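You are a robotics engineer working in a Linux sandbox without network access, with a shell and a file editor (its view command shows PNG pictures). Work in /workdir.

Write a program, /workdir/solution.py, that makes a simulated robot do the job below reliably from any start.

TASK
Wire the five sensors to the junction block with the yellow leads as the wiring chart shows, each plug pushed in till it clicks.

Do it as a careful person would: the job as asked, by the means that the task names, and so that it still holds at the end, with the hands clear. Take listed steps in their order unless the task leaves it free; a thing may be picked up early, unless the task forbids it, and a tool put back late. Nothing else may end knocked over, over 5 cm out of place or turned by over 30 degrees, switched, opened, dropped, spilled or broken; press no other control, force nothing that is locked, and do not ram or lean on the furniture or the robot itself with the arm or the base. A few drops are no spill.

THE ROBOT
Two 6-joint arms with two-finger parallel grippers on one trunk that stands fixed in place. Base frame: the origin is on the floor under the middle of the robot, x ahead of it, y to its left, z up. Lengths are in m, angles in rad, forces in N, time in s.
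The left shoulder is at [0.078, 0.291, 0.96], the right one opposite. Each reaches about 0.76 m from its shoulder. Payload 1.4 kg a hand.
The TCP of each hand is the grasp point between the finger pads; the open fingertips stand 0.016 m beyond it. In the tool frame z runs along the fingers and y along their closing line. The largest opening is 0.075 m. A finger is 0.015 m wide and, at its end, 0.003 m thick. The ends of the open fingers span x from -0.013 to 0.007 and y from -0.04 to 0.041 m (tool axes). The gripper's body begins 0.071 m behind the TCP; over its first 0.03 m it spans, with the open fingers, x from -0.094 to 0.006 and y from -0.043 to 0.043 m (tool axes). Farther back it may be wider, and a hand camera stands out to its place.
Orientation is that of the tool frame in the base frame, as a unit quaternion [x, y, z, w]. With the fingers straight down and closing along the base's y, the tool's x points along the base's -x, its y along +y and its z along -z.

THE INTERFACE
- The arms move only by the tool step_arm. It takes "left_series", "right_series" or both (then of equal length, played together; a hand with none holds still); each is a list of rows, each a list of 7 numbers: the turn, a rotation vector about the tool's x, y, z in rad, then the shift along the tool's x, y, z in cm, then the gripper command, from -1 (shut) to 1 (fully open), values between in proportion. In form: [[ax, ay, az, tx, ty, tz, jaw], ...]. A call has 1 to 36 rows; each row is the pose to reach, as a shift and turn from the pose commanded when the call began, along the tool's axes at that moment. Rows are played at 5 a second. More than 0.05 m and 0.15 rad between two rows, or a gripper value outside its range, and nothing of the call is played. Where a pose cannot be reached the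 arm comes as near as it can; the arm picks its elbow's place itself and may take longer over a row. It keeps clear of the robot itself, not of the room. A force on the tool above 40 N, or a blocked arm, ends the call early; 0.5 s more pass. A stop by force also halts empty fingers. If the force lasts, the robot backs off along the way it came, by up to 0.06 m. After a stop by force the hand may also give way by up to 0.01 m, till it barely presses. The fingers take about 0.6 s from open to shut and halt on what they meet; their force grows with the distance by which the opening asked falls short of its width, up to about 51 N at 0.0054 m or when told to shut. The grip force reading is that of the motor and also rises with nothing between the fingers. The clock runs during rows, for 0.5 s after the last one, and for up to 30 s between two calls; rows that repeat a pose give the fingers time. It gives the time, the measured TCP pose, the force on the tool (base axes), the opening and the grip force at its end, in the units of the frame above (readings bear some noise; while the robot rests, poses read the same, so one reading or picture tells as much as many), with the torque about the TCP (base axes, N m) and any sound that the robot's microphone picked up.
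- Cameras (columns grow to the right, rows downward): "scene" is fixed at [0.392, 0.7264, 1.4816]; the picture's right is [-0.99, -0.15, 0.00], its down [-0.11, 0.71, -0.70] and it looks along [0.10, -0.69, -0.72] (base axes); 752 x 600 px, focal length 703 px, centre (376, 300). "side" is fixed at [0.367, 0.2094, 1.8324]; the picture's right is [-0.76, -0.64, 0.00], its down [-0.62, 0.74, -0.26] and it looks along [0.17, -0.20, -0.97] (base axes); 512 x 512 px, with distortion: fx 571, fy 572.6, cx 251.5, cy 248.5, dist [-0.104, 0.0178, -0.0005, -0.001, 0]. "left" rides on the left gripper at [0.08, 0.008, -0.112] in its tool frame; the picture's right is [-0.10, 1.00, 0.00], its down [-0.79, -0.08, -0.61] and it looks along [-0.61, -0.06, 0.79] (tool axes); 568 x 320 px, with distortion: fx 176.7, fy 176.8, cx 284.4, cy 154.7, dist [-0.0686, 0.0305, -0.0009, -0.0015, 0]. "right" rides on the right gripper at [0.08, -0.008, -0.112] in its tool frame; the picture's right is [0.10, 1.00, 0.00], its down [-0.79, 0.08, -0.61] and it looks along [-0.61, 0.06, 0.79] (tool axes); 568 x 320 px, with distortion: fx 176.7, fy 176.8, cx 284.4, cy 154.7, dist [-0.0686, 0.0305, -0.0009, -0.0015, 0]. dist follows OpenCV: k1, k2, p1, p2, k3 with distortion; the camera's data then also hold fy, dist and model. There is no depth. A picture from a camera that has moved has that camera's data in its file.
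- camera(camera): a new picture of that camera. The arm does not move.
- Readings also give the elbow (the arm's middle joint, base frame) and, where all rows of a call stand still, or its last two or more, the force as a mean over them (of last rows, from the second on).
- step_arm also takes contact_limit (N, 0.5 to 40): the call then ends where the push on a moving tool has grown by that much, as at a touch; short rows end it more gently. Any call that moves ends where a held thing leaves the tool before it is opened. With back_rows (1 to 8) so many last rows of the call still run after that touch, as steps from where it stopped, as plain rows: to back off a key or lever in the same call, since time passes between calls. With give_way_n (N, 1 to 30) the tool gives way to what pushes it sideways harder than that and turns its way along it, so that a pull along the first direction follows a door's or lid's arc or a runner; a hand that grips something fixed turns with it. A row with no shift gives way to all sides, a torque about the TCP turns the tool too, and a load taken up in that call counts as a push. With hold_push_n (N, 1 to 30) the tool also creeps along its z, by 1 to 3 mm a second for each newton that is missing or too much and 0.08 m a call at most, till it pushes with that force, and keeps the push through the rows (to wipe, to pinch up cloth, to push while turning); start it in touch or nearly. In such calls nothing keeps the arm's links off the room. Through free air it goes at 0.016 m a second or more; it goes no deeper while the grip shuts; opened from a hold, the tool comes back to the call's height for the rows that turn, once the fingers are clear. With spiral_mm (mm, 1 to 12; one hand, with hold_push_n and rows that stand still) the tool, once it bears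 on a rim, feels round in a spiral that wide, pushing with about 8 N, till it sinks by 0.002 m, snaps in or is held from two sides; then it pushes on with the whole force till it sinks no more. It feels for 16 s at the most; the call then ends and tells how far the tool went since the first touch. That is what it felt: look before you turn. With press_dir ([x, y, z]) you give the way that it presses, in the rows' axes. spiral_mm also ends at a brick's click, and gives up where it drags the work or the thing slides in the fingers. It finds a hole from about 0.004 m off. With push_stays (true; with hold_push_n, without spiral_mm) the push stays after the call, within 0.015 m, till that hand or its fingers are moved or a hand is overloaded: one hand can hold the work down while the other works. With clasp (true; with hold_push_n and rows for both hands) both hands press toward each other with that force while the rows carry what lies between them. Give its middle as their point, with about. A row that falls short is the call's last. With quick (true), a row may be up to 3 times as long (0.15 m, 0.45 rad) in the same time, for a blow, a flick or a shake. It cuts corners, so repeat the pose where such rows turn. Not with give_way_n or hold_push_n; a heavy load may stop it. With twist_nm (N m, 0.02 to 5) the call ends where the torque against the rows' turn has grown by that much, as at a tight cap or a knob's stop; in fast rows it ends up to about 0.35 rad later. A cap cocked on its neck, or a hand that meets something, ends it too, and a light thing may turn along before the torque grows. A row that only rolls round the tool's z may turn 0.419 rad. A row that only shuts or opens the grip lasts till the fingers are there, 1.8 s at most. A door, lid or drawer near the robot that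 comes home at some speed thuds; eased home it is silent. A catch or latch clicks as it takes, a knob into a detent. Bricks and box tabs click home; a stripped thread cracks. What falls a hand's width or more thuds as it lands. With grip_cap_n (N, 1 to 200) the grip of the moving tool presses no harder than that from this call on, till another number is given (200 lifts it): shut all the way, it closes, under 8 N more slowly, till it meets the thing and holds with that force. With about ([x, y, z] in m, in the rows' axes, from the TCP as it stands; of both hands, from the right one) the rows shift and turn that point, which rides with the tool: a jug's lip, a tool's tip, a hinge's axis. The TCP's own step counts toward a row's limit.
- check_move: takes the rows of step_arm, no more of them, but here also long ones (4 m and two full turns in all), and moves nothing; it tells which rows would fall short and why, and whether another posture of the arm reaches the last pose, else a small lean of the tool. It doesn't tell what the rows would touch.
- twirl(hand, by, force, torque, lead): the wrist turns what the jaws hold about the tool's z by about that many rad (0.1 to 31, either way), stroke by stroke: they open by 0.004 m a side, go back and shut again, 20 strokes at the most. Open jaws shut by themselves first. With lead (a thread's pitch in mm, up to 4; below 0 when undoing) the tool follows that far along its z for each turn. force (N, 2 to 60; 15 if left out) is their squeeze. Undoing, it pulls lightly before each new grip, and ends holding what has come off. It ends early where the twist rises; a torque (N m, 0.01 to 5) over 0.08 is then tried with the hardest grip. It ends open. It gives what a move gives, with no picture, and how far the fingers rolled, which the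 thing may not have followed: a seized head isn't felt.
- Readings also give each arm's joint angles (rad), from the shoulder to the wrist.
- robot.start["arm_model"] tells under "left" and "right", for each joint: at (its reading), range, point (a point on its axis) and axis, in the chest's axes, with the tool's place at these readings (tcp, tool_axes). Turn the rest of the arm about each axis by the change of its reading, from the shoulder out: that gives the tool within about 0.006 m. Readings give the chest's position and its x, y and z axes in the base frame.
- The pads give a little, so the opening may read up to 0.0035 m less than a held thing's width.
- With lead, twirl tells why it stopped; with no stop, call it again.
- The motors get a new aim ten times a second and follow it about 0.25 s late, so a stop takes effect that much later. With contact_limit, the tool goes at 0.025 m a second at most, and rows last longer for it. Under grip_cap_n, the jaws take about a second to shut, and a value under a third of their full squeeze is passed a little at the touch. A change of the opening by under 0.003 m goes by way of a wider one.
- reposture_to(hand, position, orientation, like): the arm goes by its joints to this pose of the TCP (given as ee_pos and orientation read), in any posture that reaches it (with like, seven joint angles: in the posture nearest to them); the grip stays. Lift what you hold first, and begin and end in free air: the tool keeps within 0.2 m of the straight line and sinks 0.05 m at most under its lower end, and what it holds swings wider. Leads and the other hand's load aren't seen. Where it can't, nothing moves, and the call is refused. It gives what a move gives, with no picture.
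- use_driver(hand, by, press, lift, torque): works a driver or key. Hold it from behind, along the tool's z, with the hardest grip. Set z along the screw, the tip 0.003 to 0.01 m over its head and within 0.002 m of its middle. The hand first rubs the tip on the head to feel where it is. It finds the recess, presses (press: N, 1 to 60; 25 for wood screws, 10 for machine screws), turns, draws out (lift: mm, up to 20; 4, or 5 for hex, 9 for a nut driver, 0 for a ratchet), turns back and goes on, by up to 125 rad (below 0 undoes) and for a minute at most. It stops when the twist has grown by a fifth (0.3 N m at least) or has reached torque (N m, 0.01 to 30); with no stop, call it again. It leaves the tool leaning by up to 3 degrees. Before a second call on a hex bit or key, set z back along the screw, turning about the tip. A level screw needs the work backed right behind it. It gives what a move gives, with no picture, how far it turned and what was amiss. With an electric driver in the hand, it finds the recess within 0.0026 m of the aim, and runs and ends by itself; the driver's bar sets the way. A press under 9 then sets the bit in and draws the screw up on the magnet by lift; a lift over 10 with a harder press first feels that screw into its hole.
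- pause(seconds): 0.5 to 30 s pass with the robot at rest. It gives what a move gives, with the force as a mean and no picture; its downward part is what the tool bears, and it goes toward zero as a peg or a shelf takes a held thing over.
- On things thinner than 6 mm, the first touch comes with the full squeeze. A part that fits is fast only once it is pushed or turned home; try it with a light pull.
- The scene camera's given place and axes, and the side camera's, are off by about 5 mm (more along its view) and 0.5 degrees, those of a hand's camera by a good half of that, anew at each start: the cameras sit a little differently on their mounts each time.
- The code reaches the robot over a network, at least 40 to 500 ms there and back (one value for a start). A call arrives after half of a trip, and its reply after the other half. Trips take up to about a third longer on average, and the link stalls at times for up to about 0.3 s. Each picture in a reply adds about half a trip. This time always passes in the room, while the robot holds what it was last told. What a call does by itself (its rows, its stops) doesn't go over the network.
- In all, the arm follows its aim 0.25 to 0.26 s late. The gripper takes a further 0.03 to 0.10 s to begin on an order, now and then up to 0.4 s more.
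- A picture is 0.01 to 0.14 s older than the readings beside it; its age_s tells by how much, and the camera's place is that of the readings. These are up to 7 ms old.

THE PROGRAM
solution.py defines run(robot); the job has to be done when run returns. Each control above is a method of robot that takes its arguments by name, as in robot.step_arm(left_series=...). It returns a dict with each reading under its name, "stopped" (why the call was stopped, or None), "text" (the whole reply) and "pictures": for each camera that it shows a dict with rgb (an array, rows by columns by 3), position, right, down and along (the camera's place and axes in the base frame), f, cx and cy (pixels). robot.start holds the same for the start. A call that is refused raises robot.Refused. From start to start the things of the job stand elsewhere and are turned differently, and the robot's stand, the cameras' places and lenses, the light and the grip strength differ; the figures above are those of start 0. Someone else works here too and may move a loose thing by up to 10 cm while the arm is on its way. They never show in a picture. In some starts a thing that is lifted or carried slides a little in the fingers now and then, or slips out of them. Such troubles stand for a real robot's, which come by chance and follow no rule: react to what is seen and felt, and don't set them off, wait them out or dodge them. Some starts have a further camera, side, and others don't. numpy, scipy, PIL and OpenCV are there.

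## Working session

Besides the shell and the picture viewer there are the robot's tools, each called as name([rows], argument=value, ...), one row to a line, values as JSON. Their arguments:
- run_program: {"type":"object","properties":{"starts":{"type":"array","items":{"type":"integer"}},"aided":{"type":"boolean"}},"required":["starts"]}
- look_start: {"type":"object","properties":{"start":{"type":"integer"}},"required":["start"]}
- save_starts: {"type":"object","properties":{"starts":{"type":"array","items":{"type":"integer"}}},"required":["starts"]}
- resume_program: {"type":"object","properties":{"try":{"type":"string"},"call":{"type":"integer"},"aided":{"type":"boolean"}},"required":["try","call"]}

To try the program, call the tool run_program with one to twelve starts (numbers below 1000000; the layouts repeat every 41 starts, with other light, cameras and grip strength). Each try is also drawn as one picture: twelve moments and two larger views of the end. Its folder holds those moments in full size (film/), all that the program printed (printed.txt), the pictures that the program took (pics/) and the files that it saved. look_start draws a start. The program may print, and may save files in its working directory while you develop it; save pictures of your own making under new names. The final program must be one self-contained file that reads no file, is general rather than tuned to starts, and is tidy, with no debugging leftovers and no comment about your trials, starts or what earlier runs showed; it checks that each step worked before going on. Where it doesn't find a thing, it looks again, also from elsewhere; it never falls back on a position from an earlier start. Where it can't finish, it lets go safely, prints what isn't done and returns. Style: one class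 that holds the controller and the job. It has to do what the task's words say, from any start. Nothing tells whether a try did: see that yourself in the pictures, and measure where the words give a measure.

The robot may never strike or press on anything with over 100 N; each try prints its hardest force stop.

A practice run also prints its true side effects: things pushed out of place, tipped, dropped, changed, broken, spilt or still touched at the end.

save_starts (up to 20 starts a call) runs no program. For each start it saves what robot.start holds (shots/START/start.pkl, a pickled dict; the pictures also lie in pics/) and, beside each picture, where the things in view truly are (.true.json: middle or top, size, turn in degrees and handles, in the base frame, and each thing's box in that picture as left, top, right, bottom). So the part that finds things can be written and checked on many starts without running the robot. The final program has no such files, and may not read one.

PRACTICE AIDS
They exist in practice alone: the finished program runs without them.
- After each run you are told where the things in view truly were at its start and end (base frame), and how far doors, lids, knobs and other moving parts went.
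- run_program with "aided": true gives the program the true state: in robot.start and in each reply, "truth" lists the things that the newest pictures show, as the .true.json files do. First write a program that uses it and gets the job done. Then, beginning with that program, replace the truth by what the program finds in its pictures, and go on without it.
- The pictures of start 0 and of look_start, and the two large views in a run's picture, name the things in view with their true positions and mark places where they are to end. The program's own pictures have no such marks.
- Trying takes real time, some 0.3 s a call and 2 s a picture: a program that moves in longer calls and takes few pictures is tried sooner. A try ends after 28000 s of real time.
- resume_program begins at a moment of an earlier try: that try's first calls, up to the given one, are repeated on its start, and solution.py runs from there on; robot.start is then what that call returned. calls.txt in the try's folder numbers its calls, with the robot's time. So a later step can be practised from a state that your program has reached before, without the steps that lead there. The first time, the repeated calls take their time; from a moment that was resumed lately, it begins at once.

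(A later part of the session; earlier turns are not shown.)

View /workdir/tmp/m.png

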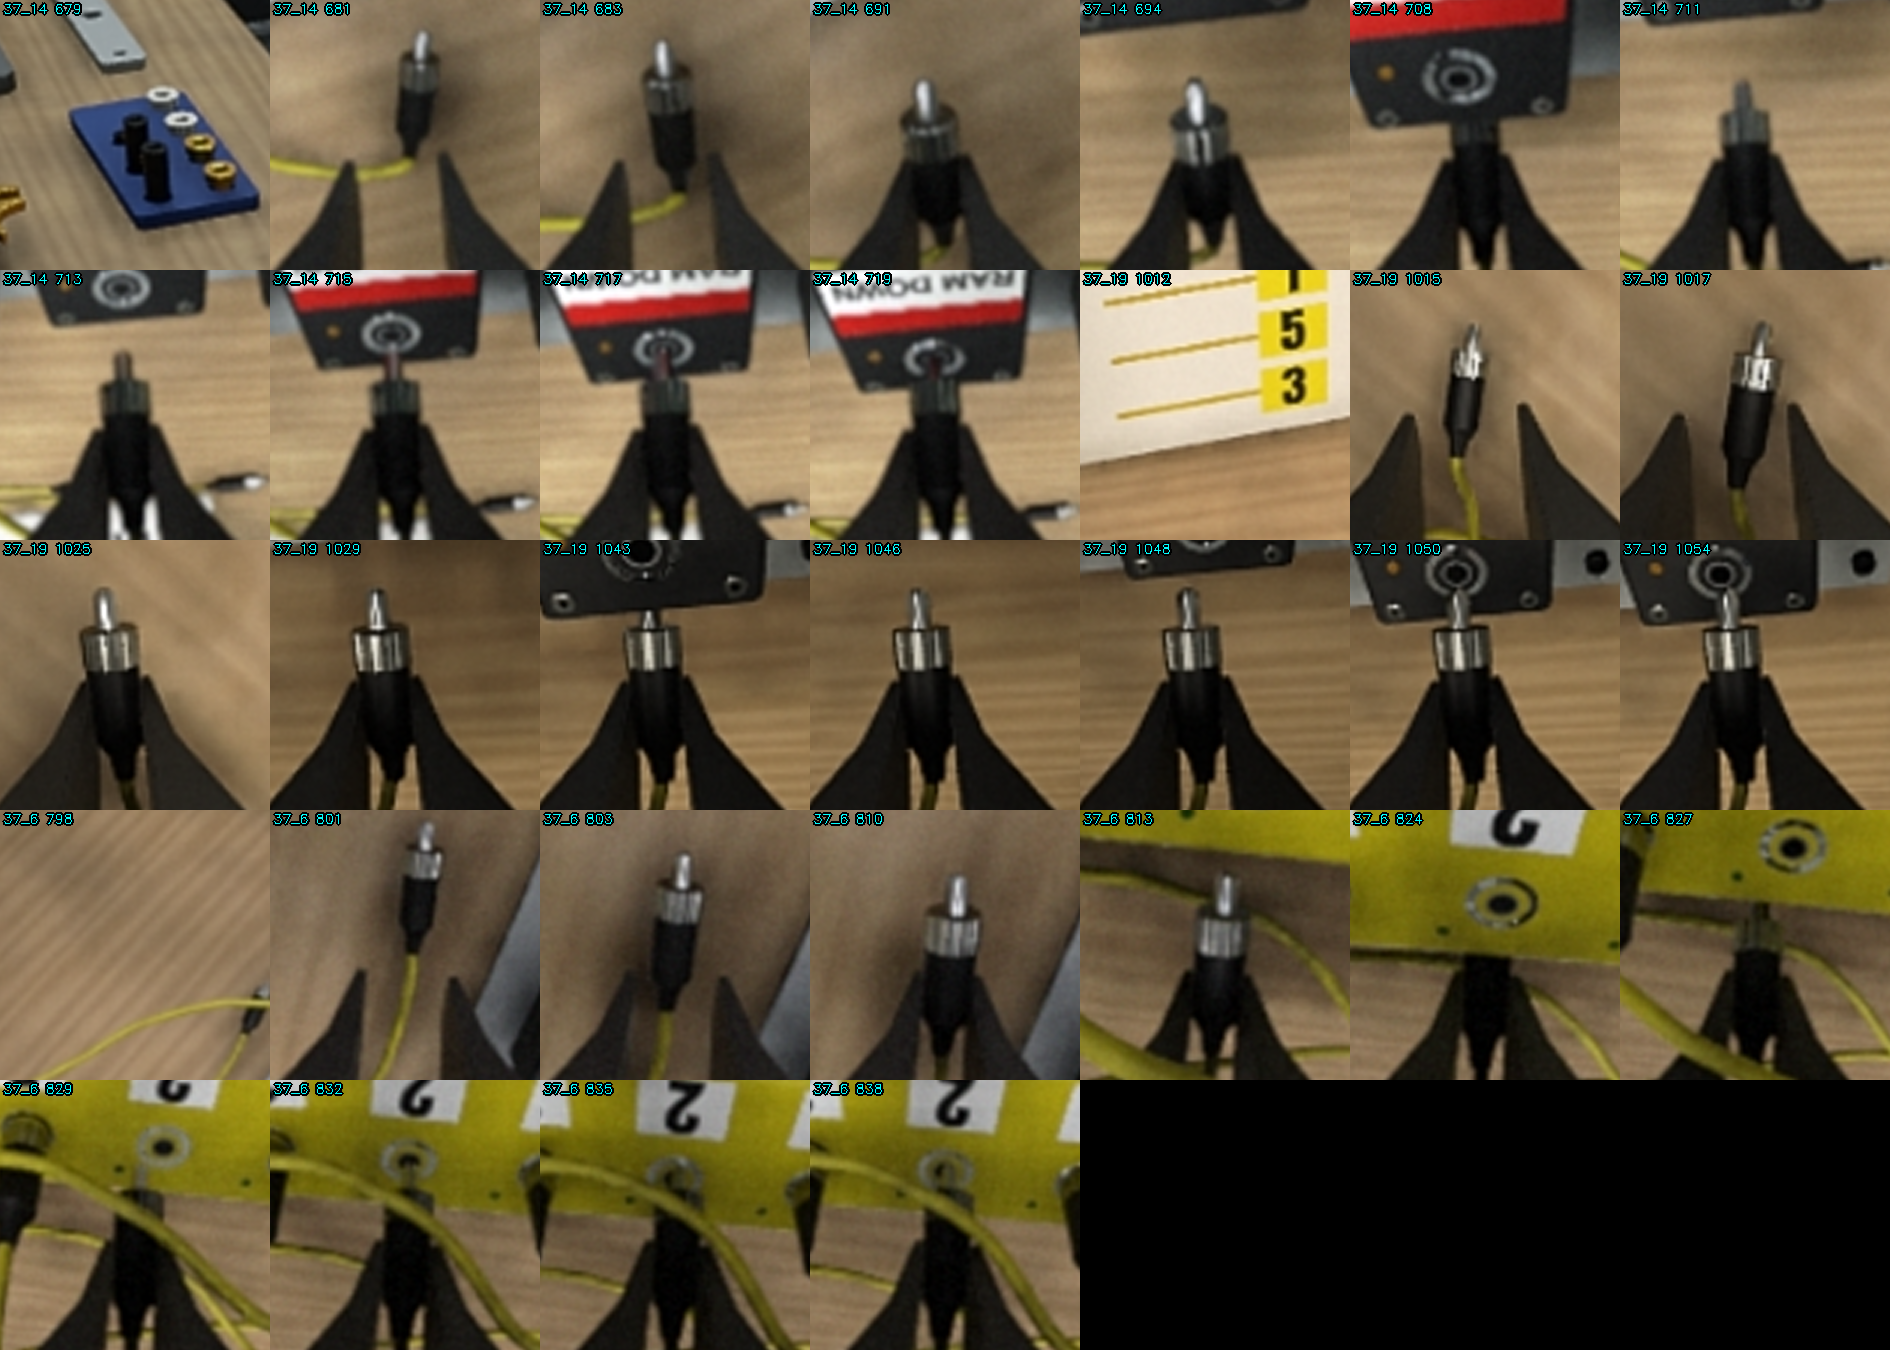

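```bash
cd /workdir && cat > dev/t34.py <<'E'
import re,glob,sys,numpy as np
R=[]
for d in sorted(sum((glob.glob('/workdir/runs/%03d_start*'%int(a)) for a in sys.argv[1:]),[])):
    cur=None
    for l in open(d+'/out.txt'):
        f=lambda s:[float(x) for x in re.findall(r'-?\d+\.?\d*',s)]
        if 'seen est' in l and 'err' in l: seen=f(l.split('seen est')[1])
        m=re.search(r'\] pivot ([\d.]+) \[(.*)\] ([\d.]+)',l)
        if m and f(m.group(2)): g=f(m.group(2)); cur=dict(d=d[-11:].replace('_start','_'),n=l.split()[0][1:],push=float(m.group(1)),g=g,grip=float(m.group(3)),seen=seen,touch=0,ok=0); R.append(cur)
        if cur and 'walled est' in l and 'err' in l: cur['w']=f(l.split('walled est')[1])
        if cur and 'touch est' in l:
            cur['touch']+=1
            if 'err' in l: cur.setdefault('t',f(l.split('touch est')[1]))
        if cur and 'snap' in l: cur['ok']=1; cur=None
R=[r for r in R if 'w' in r and 't' in r]
print(len(R),'first-touch ok',sum(r['touch']==1 and r['ok'] for r in R),'ok',sum(r['ok'] for r in R))
for lo,hi in((-9,-4),(-4,-3),(-3,-2),(-2,-1),(-1,0.5),(0.5,20)):
    S=[r for r in R if lo<=r['g'][-1]<hi]; print(lo,hi,len(S),sorted(int(r['t'][9]) for r in S))
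for r in sorted(R,key=lambda r:-r['t'][9]):
    if r['t'][9]>=6 or r['touch']>1:
        w=r['w']; s=r['seen']
        print(r['d'],r['n'],'push',r['push'],r['g'][-3:],'grip',r['grip'],'tip',w[:3],'ang',w[3],'len %.1f'%np.hypot(w[0],w[2]-11),'m',w[4],'err',w[6:9],'tilt',w[9],r['t'][9],'touch',r['touch'],r['ok'])
print(np.percentile([np.hypot(r['w'][0],r['w'][2]-11) for r in R if r['t'][9]<6],[0,5,25,50,75,95,100]))
E
python dev/t34.py 37 28
```

```text
240 first-touch ok 219 ok 236
-9 -4 54 [0, 0, 0, 0, 0, 0, 0, 0, 1, 1, 1, 1, 1, 1, 1, 1, 1, 1, 1, 1, 1, 1, 1, 1, 1, 1, 1, 2, 2, 2, 2, 2, 2, 2, 2, 2, 2, 2, 2, 3, 3, 3, 3, 4, 5, 5, 5, 6, 7, 7, 8, 9, 12, 13]
-4 -3 46 [0, 0, 0, 0, 0, 1, 1, 1, 1, 1, 1, 1, 1, 1, 1, 1, 1, 1, 1, 1, 1, 1, 2, 2, 2, 2, 2, 3, 3, 3, 3, 3, 3, 3, 3, 4, 4, 4, 4, 6, 6, 6, 6, 6, 7, 9]
-3 -2 60 [0, 0, 0, 0, 0, 0, 0, 1, 1, 1, 1, 1, 1, 1, 1, 1, 1, 1, 1, 1, 1, 1, 1, 1, 1, 2, 2, 2, 2, 2, 2, 2, 2, 2, 2, 2, 3, 3, 3, 3, 3, 3, 4, 4, 4, 4, 4, 5, 5, 5, 5, 6, 6, 7, 7, 9, 10, 12, 12, 13]
-2 -1 33 [0, 0, 0, 0, 1, 1, 1, 1, 1, 1, 1, 1, 1, 1, 1, 2, 2, 2, 2, 2, 3, 3, 3, 4, 4, 4, 5, 5, 5, 6, 6, 11, 11]
-1 0.5 39 [0, 0, 0, 1, 1, 1, 1, 1, 1, 1, 2, 2, 2, 2, 3, 3, 4, 4, 4, 5, 5, 6, 6, 7, 7, 8, 8, 8, 9, 9, 9, 10, 11, 11, 11, 12, 12, 13, 23]
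0.5 20 7 [6, 9, 10, 15, 15, 17, 52]
037_19 1041 push 6.2 [14.0, 13.5, 13.1] grip 6.9 tip [24.0, -1.5, 30.1] ang 21.0 len 30.7 m 0.15 err [-8.8, 1.4, 5.4] tilt 55.0 52.0 touch 7 0
/037_6 822 push 3.8 [3.5, 1.0, -0.0] grip 5.0 tip [12.8, -0.5, 36.1] ang 19.0 len 28.2 m 0.21 err [-1.1, 0.8, 4.5] tilt 21.0 23.0 touch 3 0
037_14 706 push 6.2 [5.7, 4.6, 3.3] grip 6.0 tip [17.1, 0.3, 32.2] ang 32.0 len 27.2 m 0.2 err [-1.4, -0.1, 3.7] tilt 28.0 17.0 touch 7 0
/028_4 1437 push 3.8 [0.7, 0.9, 0.5] grip 4.9 tip [19.7, 0.4, 35.7] ang 36.0 len 31.6 m 0.14 err [-1.3, -0.5, 2.5] tilt 17.0 15.0 touch 1 1
037_14 420 push 6.2 [3.0, 2.6, 1.6] grip 5.8 tip [16.3, -0.7, 34.9] ang 32.0 len 28.9 m 0.21 err [-1.3, 0.2, 3.0] tilt 26.0 15.0 touch 1 1
/028_8 608 push 5.6 [2.2, 0.7, -5.6] grip 2.3 tip [14.1, -1.0, 40.6] ang 32.0 len 32.8 m 0.15 err [-0.8, 0.7, 4.6] tilt 20.0 13.0 touch 4 0
/037_0 48 push 2.6 [8.4, -1.8, -2.9] grip 4.0 tip [13.6, -0.4, 39.6] ang 30.0 len 31.7 m 0.21 err [-0.3, -0.4, 2.5] tilt 15.0 13.0 touch 1 1
/037_0 465 push 3.2 [1.6, -0.2, -0.3] grip 5.0 tip [13.6, -0.2, 38.0] ang 23.0 len 30.2 m 0.22 err [-0.1, -0.4, 4.2] tilt 20.0 13.0 touch 1 1
028_15 337 push 3.2 [2.0, 0.4, -0.5] grip 5.6 tip [12.1, -0.6, 35.9] ang 24.0 len 27.7 m 0.2 err [-1.0, 0.1, 2.3] tilt 16.0 12.0 touch 1 1
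037_18 356 push 3.2 [2.1, -1.9, -2.5] grip 5.2 tip [12.2, -0.1, 41.9] ang 26.0 len 33.2 m 0.24 err [0.5, 0.1, -0.6] tilt 8.0 12.0 touch 4 1
037_18 606 push 5.6 [2.1, -3.0, -2.9] grip 3.8 tip [13.2, -0.1, 40.4] ang 33.0 len 32.2 m 0.19 err [-1.0, -0.1, 2.2] tilt 24.0 12.0 touch 1 1
037_19 939 push 2.6 [13.9, 8.7, -4.3] grip 5.5 tip [-0.4, -0.4, 47.4] ang 1.0 len 36.4 m 0.16 err [0.7, -0.0, -1.5] tilt 1.0 12.0 touch 3 1
/037_4 206 push 3.2 [2.0, 0.3, -0.8] grip 5.4 tip [12.8, -0.1, 35.8] ang 30.0 len 27.9 m 0.2 err [0.0, -0.2, 1.8] tilt 21.0 12.0 touch 1 1
028_18 995 push 5.0 [0.7, -1.6, -1.2] grip 5.0 tip [14.8, -0.3, 39.6] ang 29.0 len 32.2 m 0.15 err [-0.3, -0.3, 2.3] tilt 19.0 11.0 touch 1 1
/028_2 584 push 3.2 [2.8, 0.3, -0.1] grip 4.8 tip [15.3, -0.5, 40.1] ang 29.0 len 32.9 m 0.24 err [-0.4, 0.8, 2.3] tilt 19.0 11.0 touch 1 1
/037_3 283 push 3.8 [1.7, -2.1, -1.9] grip 4.4 tip [9.7, -0.1, 42.8] ang 25.0 len 33.2 m 0.17 err [-0.1, 0.2, 2.9] tilt 20.0 11.0 touch 2 1
/037_6 224 push 3.2 [3.2, 0.4, 0.3] grip 6.0 tip [17.1, 0.2, 38.7] ang 32.0 len 32.6 m 0.25 err [-0.3, -0.7, 0.8] tilt 13.0 11.0 touch 2 1
/037_6 938 push 3.2 [3.9, 0.6, 0.2] grip 4.8 tip [18.0, -0.8, 38.1] ang 31.0 len 32.5 m 0.1 err [-0.3, 0.9, 1.7] tilt 14.0 11.0 touch 1 1
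028_15 136 push 3.2 [0.5, -1.7, -2.5] grip 5.9 tip [17.3, -0.3, 38.6] ang 36.0 len 32.6 m 0.17 err [-0.3, -0.4, 1.5] tilt 15.0 10.0 touch 1 1
028_15 480 push 6.2 [3.7, 2.3, 1.7] grip 6.3 tip [19.0, -0.2, 36.3] ang 35.0 len 31.6 m 0.2 err [0.0, -0.3, 1.1] tilt 23.0 10.0 touch 1 1
028_16 44 push 3.2 [2.3, -0.2, -0.7] grip 5.7 tip [18.3, -0.7, 37.9] ang 33.0 len 32.5 m 0.24 err [-0.2, -0.1, 1.7] tilt 17.0 10.0 touch 1 1
028_10 618 push 3.8 [2.7, 1.1, 0.4] grip 6.0 tip [21.5, 0.3, 37.9] ang 37.0 len 34.4 m 0.27 err [-0.2, -0.6, 0.7] tilt 13.0 9.0 touch 1 1
028_15 1259 push 6.2 [4.1, 2.7, 2.2] grip 6.6 tip [20.9, -0.5, 37.6] ang 38.0 len 33.8 m 0.19 err [0.2, -0.1, -0.1] tilt 25.0 9.0 touch 2 1
028_17 308 push 5.6 [-0.2, -2.9, -3.1] grip 4.5 tip [10.0, 0.6, 45.0] ang 25.0 len 35.4 m 0.14 err [-0.4, -0.2, 2.1] tilt 20.0 9.0 touch 4 1
028_18 207 push 6.2 [3.3, 1.3, -5.2] grip 5.6 tip [11.5, -0.3, 45.4] ang 24.0 len 36.3 m 0.23 err [-0.5, -0.5, 2.9] tilt 15.0 9.0 touch 1 1
/028_4 128 push 3.2 [0.9, -0.7, -0.8] grip 5.1 tip [12.6, 0.4, 39.1] ang 27.0 len 30.8 m 0.19 err [-0.7, -0.8, 0.1] tilt 14.0 9.0 touch 1 1
/037_0 248 push 2.6 [4.6, -2.2, -2.1] grip 5.0 tip [10.9, -0.2, 41.6] ang 24.0 len 32.5 m 0.21 err [-0.1, 0.6, 2.2] tilt 12.0 9.0 touch 1 1
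/037_6 580 push 5.6 [2.3, 0.1, -0.3] grip 5.5 tip [15.5, 0.7, 36.0] ang 31.0 len 29.4 m 0.2 err [-0.2, -0.6, 1.9] tilt 15.0 9.0 touch 1 1
028_10 337 push 6.2 [2.6, 0.5, -0.7] grip 5.9 tip [16.9, 0.3, 39.9] ang 30.0 len 33.5 m 0.19 err [-0.1, 0.3, 1.6] tilt 17.0 8.0 touch 1 1
028_14 503 push 3.2 [5.1, -0.0, -0.7] grip 5.3 tip [12.8, 0.3, 41.0] ang 22.0 len 32.6 m 0.16 err [0.3, -0.9, 3.3] tilt 13.0 8.0 touch 1 1
/028_2 43 push 2.6 [1.3, -4.0, -4.2] grip 4.3 tip [12.7, -0.0, 42.4] ang 28.0 len 33.9 m 0.21 err [0.4, -0.4, -0.3] tilt 3.0 8.0 touch 2 1
/037_7 291 push 3.2 [4.0, -1.3, -1.0] grip 4.2 tip [9.5, -0.1, 42.3] ang 25.0 len 32.7 m 0.17 err [-0.5, 0.3, 2.8] tilt 17.0 8.0 touch 1 1
/028_0 48 push 3.2 [-0.8, -3.3, -5.1] grip 5.6 tip [9.1, -0.3, 43.4] ang 24.0 len 33.7 m 0.2 err [0.9, 0.3, 1.8] tilt 11.0 7.0 touch 1 1
028_14 911 push 5.6 [2.2, 0.6, 0.0] grip 5.7 tip [14.7, 0.2, 40.6] ang 28.0 len 33.0 m 0.15 err [-0.5, 0.0, 2.0] tilt 14.0 7.0 touch 1 1
028_18 144 push 3.8 [0.3, -2.5, -3.0] grip 5.5 tip [16.4, -0.0, 41.2] ang 30.0 len 34.4 m 0.23 err [-0.5, -0.2, 0.8] tilt 11.0 7.0 touch 1 1
/028_8 312 push 5.6 [-1.4, -4.0, -4.0] grip 5.6 tip [9.1, 0.0, 44.1] ang 26.0 len 34.3 m 0.22 err [0.2, -0.7, -0.4] tilt 12.0 7.0 touch 2 1
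037_19 839 push 5.0 [3.7, 1.9, -8.7] grip 5.0 tip [7.5, -0.4, 49.3] ang 26.0 len 39.0 m 0.21 err [0.8, -0.3, -0.9] tilt 6.0 7.0 touch 2 1
/037_6 694 push 3.8 [2.2, -1.4, -0.9] grip 4.0 tip [14.3, 0.4, 39.5] ang 32.0 len 31.9 m 0.2 err [1.0, -0.4, 0.3] tilt 18.0 7.0 touch 1 1
/037_9 440 push 5.0 [8.5, -2.4, -2.5] grip 6.1 tip [10.7, -0.4, 42.7] ang 27.0 len 33.5 m 0.2 err [-0.7, 1.3, 4.3] tilt 23.0 7.0 touch 1 1
028_10 206 push 2.6 [13.5, -1.7, -1.5] grip 2.1 tip [11.8, 0.1, 44.5] ang 28.0 len 35.5 m 0.24 err [-0.4, -0.1, 2.2] tilt 14.0 6.0 touch 1 1
028_15 594 push 6.2 [0.0, -4.3, -4.3] grip 5.9 tip [10.8, -0.6, 43.7] ang 25.0 len 34.4 m 0.19 err [0.3, -0.2, 1.0] tilt 10.0 6.0 touch 1 1
028_16 238 push 4.4 [-1.3, -2.9, -3.8] grip 5.6 tip [9.8, 0.1, 41.6] ang 20.0 len 32.1 m 0.24 err [1.3, -0.5, 2.2] tilt 5.0 6.0 touch 1 1
028_17 939 push 3.2 [2.6, -1.1, -1.6] grip 4.4 tip [9.8, 0.7, 41.7] ang 23.0 len 32.2 m 0.16 err [0.0, 0.2, 1.3] tilt 16.0 6.0 touch 1 1
/028_4 290 push 3.2 [4.1, 0.4, -0.7] grip 5.3 tip [13.8, 0.1, 43.5] ang 26.0 len 35.3 m 0.23 err [-0.4, -0.1, 1.9] tilt 11.0 6.0 touch 1 1
/037_0 146 push 3.8 [0.7, -2.1, -2.2] grip 5.4 tip [15.5, 0.2, 40.6] ang 29.0 len 33.4 m 0.23 err [0.6, -0.6, 0.7] tilt 8.0 6.0 touch 1 1
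037_11 52 push 3.2 [-2.2, -4.0, -3.5] grip 5.5 tip [13.5, -0.5, 39.3] ang 32.0 len 31.4 m 0.2 err [-0.2, 0.2, -0.8] tilt 7.0 6.0 touch 1 1
037_14 957 push 6.2 [3.7, 2.0, 1.1] grip 5.7 tip [17.7, 0.0, 37.9] ang 37.0 len 32.2 m 0.23 err [-0.6, -0.1, 1.0] tilt 23.0 6.0 touch 1 1
037_14 1021 push 3.2 [3.0, -0.5, -0.1] grip 5.4 tip [13.8, -0.3, 40.7] ang 26.0 len 32.7 m 0.25 err [0.2, -0.5, 0.7] tilt 10.0 6.0 touch 1 1
037_18 211 push 6.2 [0.4, -3.8, -3.7] grip 5.1 tip [12.2, -0.2, 44.0] ang 29.0 len 35.2 m 0.2 err [-0.1, -0.5, 0.8] tilt 15.0 6.0 touch 1 1
/037_6 359 push 3.8 [-0.8, -2.2, -2.6] grip 5.2 tip [9.6, -0.2, 41.1] ang 22.0 len 31.6 m 0.19 err [-0.4, 0.0, 1.2] tilt 9.0 6.0 touch 1 1
/037_7 468 push 5.6 [3.5, -3.1, -3.1] grip 5.0 tip [11.8, -0.4, 43.4] ang 32.0 len 34.5 m 0.17 err [-0.0, -0.1, 1.4] tilt 25.0 6.0 touch 1 1
/037_9 385 push 4.4 [-0.3, -2.6, -3.4] grip 5.1 tip [5.2, -0.1, 44.1] ang 19.0 len 33.5 m 0.21 err [0.4, -0.1, -1.0] tilt 9.0 6.0 touch 1 1
/037_5 248 push 3.8 [3.0, -1.0, -1.4] grip 5.1 tip [14.6, -0.2, 37.9] ang 29.0 len 30.6 m 0.17 err [-0.3, -0.1, 2.1] tilt 15.0 5.0 touch 2 1
/028_8 94 push 3.2 [3.9, -1.4, -2.0] grip 5.6 tip [9.3, -0.4, 43.1] ang 26.0 len 33.4 m 0.17 err [0.7, -0.7, 0.2] tilt 11.0 4.0 touch 2 1
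037_19 308 push 3.2 [1.5, -2.7, -2.8] grip 5.6 tip [7.8, -0.7, 44.0] ang 21.0 len 33.9 m 0.21 err [0.4, -0.1, -0.1] tilt 8.0 2.0 touch 3 1
037_19 692 push 6.2 [1.5, -1.4, -3.9] grip 5.6 tip [8.9, 0.4, 41.8] ang 27.0 len 32.1 m 0.21 err [0.4, -0.4, 0.2] tilt 14.0 2.0 touch 3 1
/028_1 504 push 3.2 [6.8, -1.5, -1.2] grip 5.8 tip [8.3, 0.3, 45.1] ang 15.0 len 35.1 m 0.19 err [0.9, 0.7, 0.1] tilt 6.0 1.0 touch 2 1
037_19 563 push 3.8 [2.9, -3.8, -4.1] grip 5.4 tip [-2.6, -0.4, 45.9] ang -3.0 len 35.0 m 0.2 err [0.0, 0.0, -0.1] tilt 7.0 1.0 touch 5 1
/037_5 427 push 3.8 [4.9, -2.1, -9.4] grip 3.3 tip [5.5, -0.4, 49.9] ang 21.0 len 39.3 m 0.21 err [0.6, 0.1, -0.4] tilt 1.0 1.0 touch 3 1
/037_7 338 push 3.8 [1.5, -2.1, -1.8] grip 4.7 tip [7.4, 0.3, 48.6] ang 17.0 len 38.3 m 0.16 err [1.1, -0.1, -1.9] tilt 8.0 0.0 touch 3 1
[27.37005663 31.51156433 33.70800884 34.89512855 36.09068438 38.00420317
 41.09123994]
```

```bash
cd /workdir; ls; wc -l src/*.py; cat build.sh final.sh; cat dev/lab.py dev/sol_job.py
```

```text
build.sh
dev
final.py
final.sh
pics
runs
shots
solution.py
src
src_bak_025
src_bak_027
src_bak_028
src_bak_032
src_bak_033
src_bak_034
src_bak_036
start0
tmp
   191 src/00_head.py
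    95 src/10_kin.py
    73 src/15_clear.py
   192 src/20_move.py
   245 src/30_plate.py
    78 src/35_chart.py
   155 src/40_plug.py
    68 src/45_held.py
   296 src/50_hand.py
   141 src/60_survey.py
   150 src/65_free.py
   288 src/70_job.py
  1972 total
#!/bin/bash
cd /workdir && cat src/[0-9]*.py > dev/wiring.py
#!/bin/bash
# the self-contained program
cd /workdir && cat src/[0-9]*.py | grep -v -E '#DEV$|view.support = ' > final.py
python -m pyflakes final.py 2>/dev/null; awk 'length>100{print FILENAME": "FNR" too long"}' final.py; grep -n -E 'self\.(p|report|err)\(|truth|at_mouth' final.py; python -c "import final"; wc -l final.py
import sys, pickle, os, time
sys.path.insert(0,'/workdir/dev')
from wiring import *
np.set_printoptions(precision=4,suppress=True,linewidth=170)
def true_plate(P): return pose(np.eye(3),[0.265+0.05*round((P[0,3]-0.265)/0.05),0.04+0.05*round((P[1,3]-0.04)/0.05),0.772])
def upgrade(s):
    if s.layout and len(s.layout.regrets)==len(s.layout.ends):
        s.layout.regrets=np.pad(s.layout.regrets,(0,2),constant_values=34)
        for e in s.layout.ends: e.missed=0
class Lab(Wiring):
    """development wrapper: logs, checkpoints"""
    def __init__(s,robot,state=None):
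        s.out=open('out.txt','w',buffering=1); s.log=[]
        if state:
            super().__init__(Record(start=pickle.load(open('/workdir/shots/0/start.pkl','rb')))); s.__dict__.update(pickle.load(open(state,'rb'))); s.robot=robot; s.pattern=s.plug_pattern()
            upgrade(s)
            s.reading.update({k:v for k,v in robot.start.items()})
        else: super().__init__(robot); s.calls=0
        outer=s
        class R:
            start=robot.start; Refused=robot.Refused
            def __getattr__(_,n):
                f=getattr(robot,n)
                def g(**kw):
                    outer.calls+=1; r=f(**kw)
                    if 'truth' in r: outer.truth=r['truth']
                    if n!='camera':
                        for l in r['text'].split('\n'):
                            if l.strip() and not l.startswith(('left_','right_','chest','clock','left joints','right joints','stops so')): outer.p('   >>',n,l)
                    return r
                return g
        s.robot=R(); s.truth=robot.start.get('truth')
    def p(s,*a): print(f'[{s.calls} {s.reading["clock"]:.0f}s]',' '.join(str(round(x,4) if isinstance(x,float) else x) for x in a).replace('array','').replace('namespace','').replace('np.float64',''),file=s.out)
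    def look(s,name,fix=True,tag=''):
        e0=s.tool(name) if name in HANDS else None; v=super().look(name,fix)
        if fix and name in HANDS and (not v.fixed or np.abs(s.err(name,e0)[0]).max()>4): s.p('look',name,v.fixed,np.round(v.support),*s.err(name,e0))
        s.log.append(dict(cam=name,tag=f'{s.calls} {tag}',pic=dict(rgb=v.rgb.astype(np.uint8)),view={k:x for k,x in v.__dict__.items() if k not in('rgb','maps')},plate=s.plate,truth=s.truth,seated=set(s.seated),
                     tool={h:s.tool(h) for h in HANDS},error={h:s.error[h].copy() for h in HANDS},r={k:x for k,x in s.reading.items() if k not in('pictures','arm_model','truth')}))
        return v
    def inspect(s):
        for h in HANDS: s.park(h)
        s.checkpoint()
        if s.calls>getattr(s,'cap',1150): raise TimeoutError('call cap')
        return super().inspect()
    def sort_out(s,views):
        t=time.time(); lay=super().sort_out(views)
        if lay: s.p('survey',len(views),'sure' if lay.sure else 'UNSURE',s.judge(lay,[l['truth'] for l in s.log[-len(views):] if l['truth']]),f'{time.time()-t:.0f}s')
        else: s.p('survey none')
        return lay
    def judge(s,lay,truths):
        """compare a layout with the truth"""
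        P={}
        for k,tr in enumerate(truths):
            s.truth=tr; lead=None; n=0
            for t in tr:
                if t['name']=='sensor lead': lead=np.array(t['centre']); n=0
                if t['name']=='sensor plug':
                    n+=1; c=apply(s.own(),t['centre']); key=next((q for q in P if distance(q,c)<0.004),tuple(c))
                    if P.get(key) is None: P[key]=lead if n<3 else None
        out=[]
        def near(e):
            c=e.waist+(0.013*UP if e.socket is not None else 0.0055*e.way); q=min(P,key=lambda q:distance(q,c)); return q if distance(q,c)<0.014 else None
        for i,e in enumerate(lay.ends):
            xy='%.0f,%.0f'%tuple(1000*s.on_plate(e.waist)[:2])
            if e.socket is not None: out.append(f'margin {e.margin:.0f}')
            elif e.real and (e.doubt>8 or not e.mate): out.append(f'{xy}:m{e.match:.2f}l{e.line.cost:.0f}'+('' if e.mate else ' single'))
            if P and e.real:
                a=near(e)
                if a is None: out.append(f'FALSE {xy}')
                elif e.mate and near(e.mate) and id(e)<id(e.mate):
                    la,lb=P[a],P[near(e.mate)]
                    if la is not None and lb is not None and distance(la,lb)>0.004: out.append(('NOTE WRONGMATE' if e.tied or e.socket is not None else 'swap')+f' {xy} {e.margin:.0f}')
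        return ' '.join(out)
    def checkpoint(s,name=None):
        pickle.dump({k:({a:b for a,b in v.items() if a!='pictures'} if k=='reading' else Record(**{**vars(v),'views':[]}) if k=='layout' and v else v) for k,v in s.__dict__.items() if k not in('out','log','robot')},open(f'state_{s.calls}.pkl','wb')); s.p('CHECKPOINT',name)
    def save(s): pickle.dump(s.log,open('log.pkl','wb'))
    def tplugs(s): return [t for t in s.truth if t['name']=='sensor plug']
    def tnear(s,p):
        t=min(s.tplugs(),key=lambda t:np.linalg.norm(np.subtract(t['centre'],p))); return np.array(t['centre']),t['tilt'],t['yaw']
    def own(s): return s.plate@np.linalg.inv(true_plate(s.plate))
    def tleads(s):
        L=[]
        for t in s.truth:
            if t['name']=='sensor lead' or (t['name']=='sensor plug' and (not L or len(L[-1])==2)): L.append([])
            if t['name']=='sensor plug': L[-1].append(Record(c=apply(s.own(),t['centre']),tilt=t['tilt']))
        return L
    def report(s,h,held,tag):
        T=s.tool(h); c=held.tip-0.0225*held.way; out=''
        P=[p for l in s.tleads() for p in l if np.linalg.norm(p.c-apply(T,c))<0.02] if s.truth else []
        if P: out=f'err {np.round(1000*(apply(np.linalg.inv(T),P[0].c)-c),1)} tilt {P[0].tilt} at {np.round(1000*s.on_plate(P[0].c),1)}'
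        s.p(tag,'est',np.round(held.tip*1000,1),round(np.degrees(np.arctan2(held.way[0],held.way[2]))),round(getattr(held,'match',0),2),'tilt',round(np.degrees(np.arccos(-T[2,:3]@held.way))),out); return held
    def err(s,h,goal):
        t=s.tool(h); return np.round((t[:3,3]-goal[:3,3])*1000,1),np.round(np.degrees(Rotation.from_matrix(t[:3,:3]@goal[:3,:3].T).as_rotvec()),1)
    def go(s,h,goal,**kw):
        q=s.posture(h,goal)
        if s.margin(h,q)<0: s.p('MARGIN',s.margin(h,q),q)
        return s.play(h,[q],**kw)
def guarded(f,state=None):
    def run(robot):
        w=Lab(robot,state)
        try: f(w)
        except Exception:
            import traceback; w.p(traceback.format_exc()); print(traceback.format_exc())
        w.save()
    return run
import sys; sys.path.insert(0,'/workdir/dev')
from lab import *
def job(w):
    if w.plate is None: w.work()
    else: w.wire()
    w.p('END',sorted(w.seated))
run=guarded(job)
```

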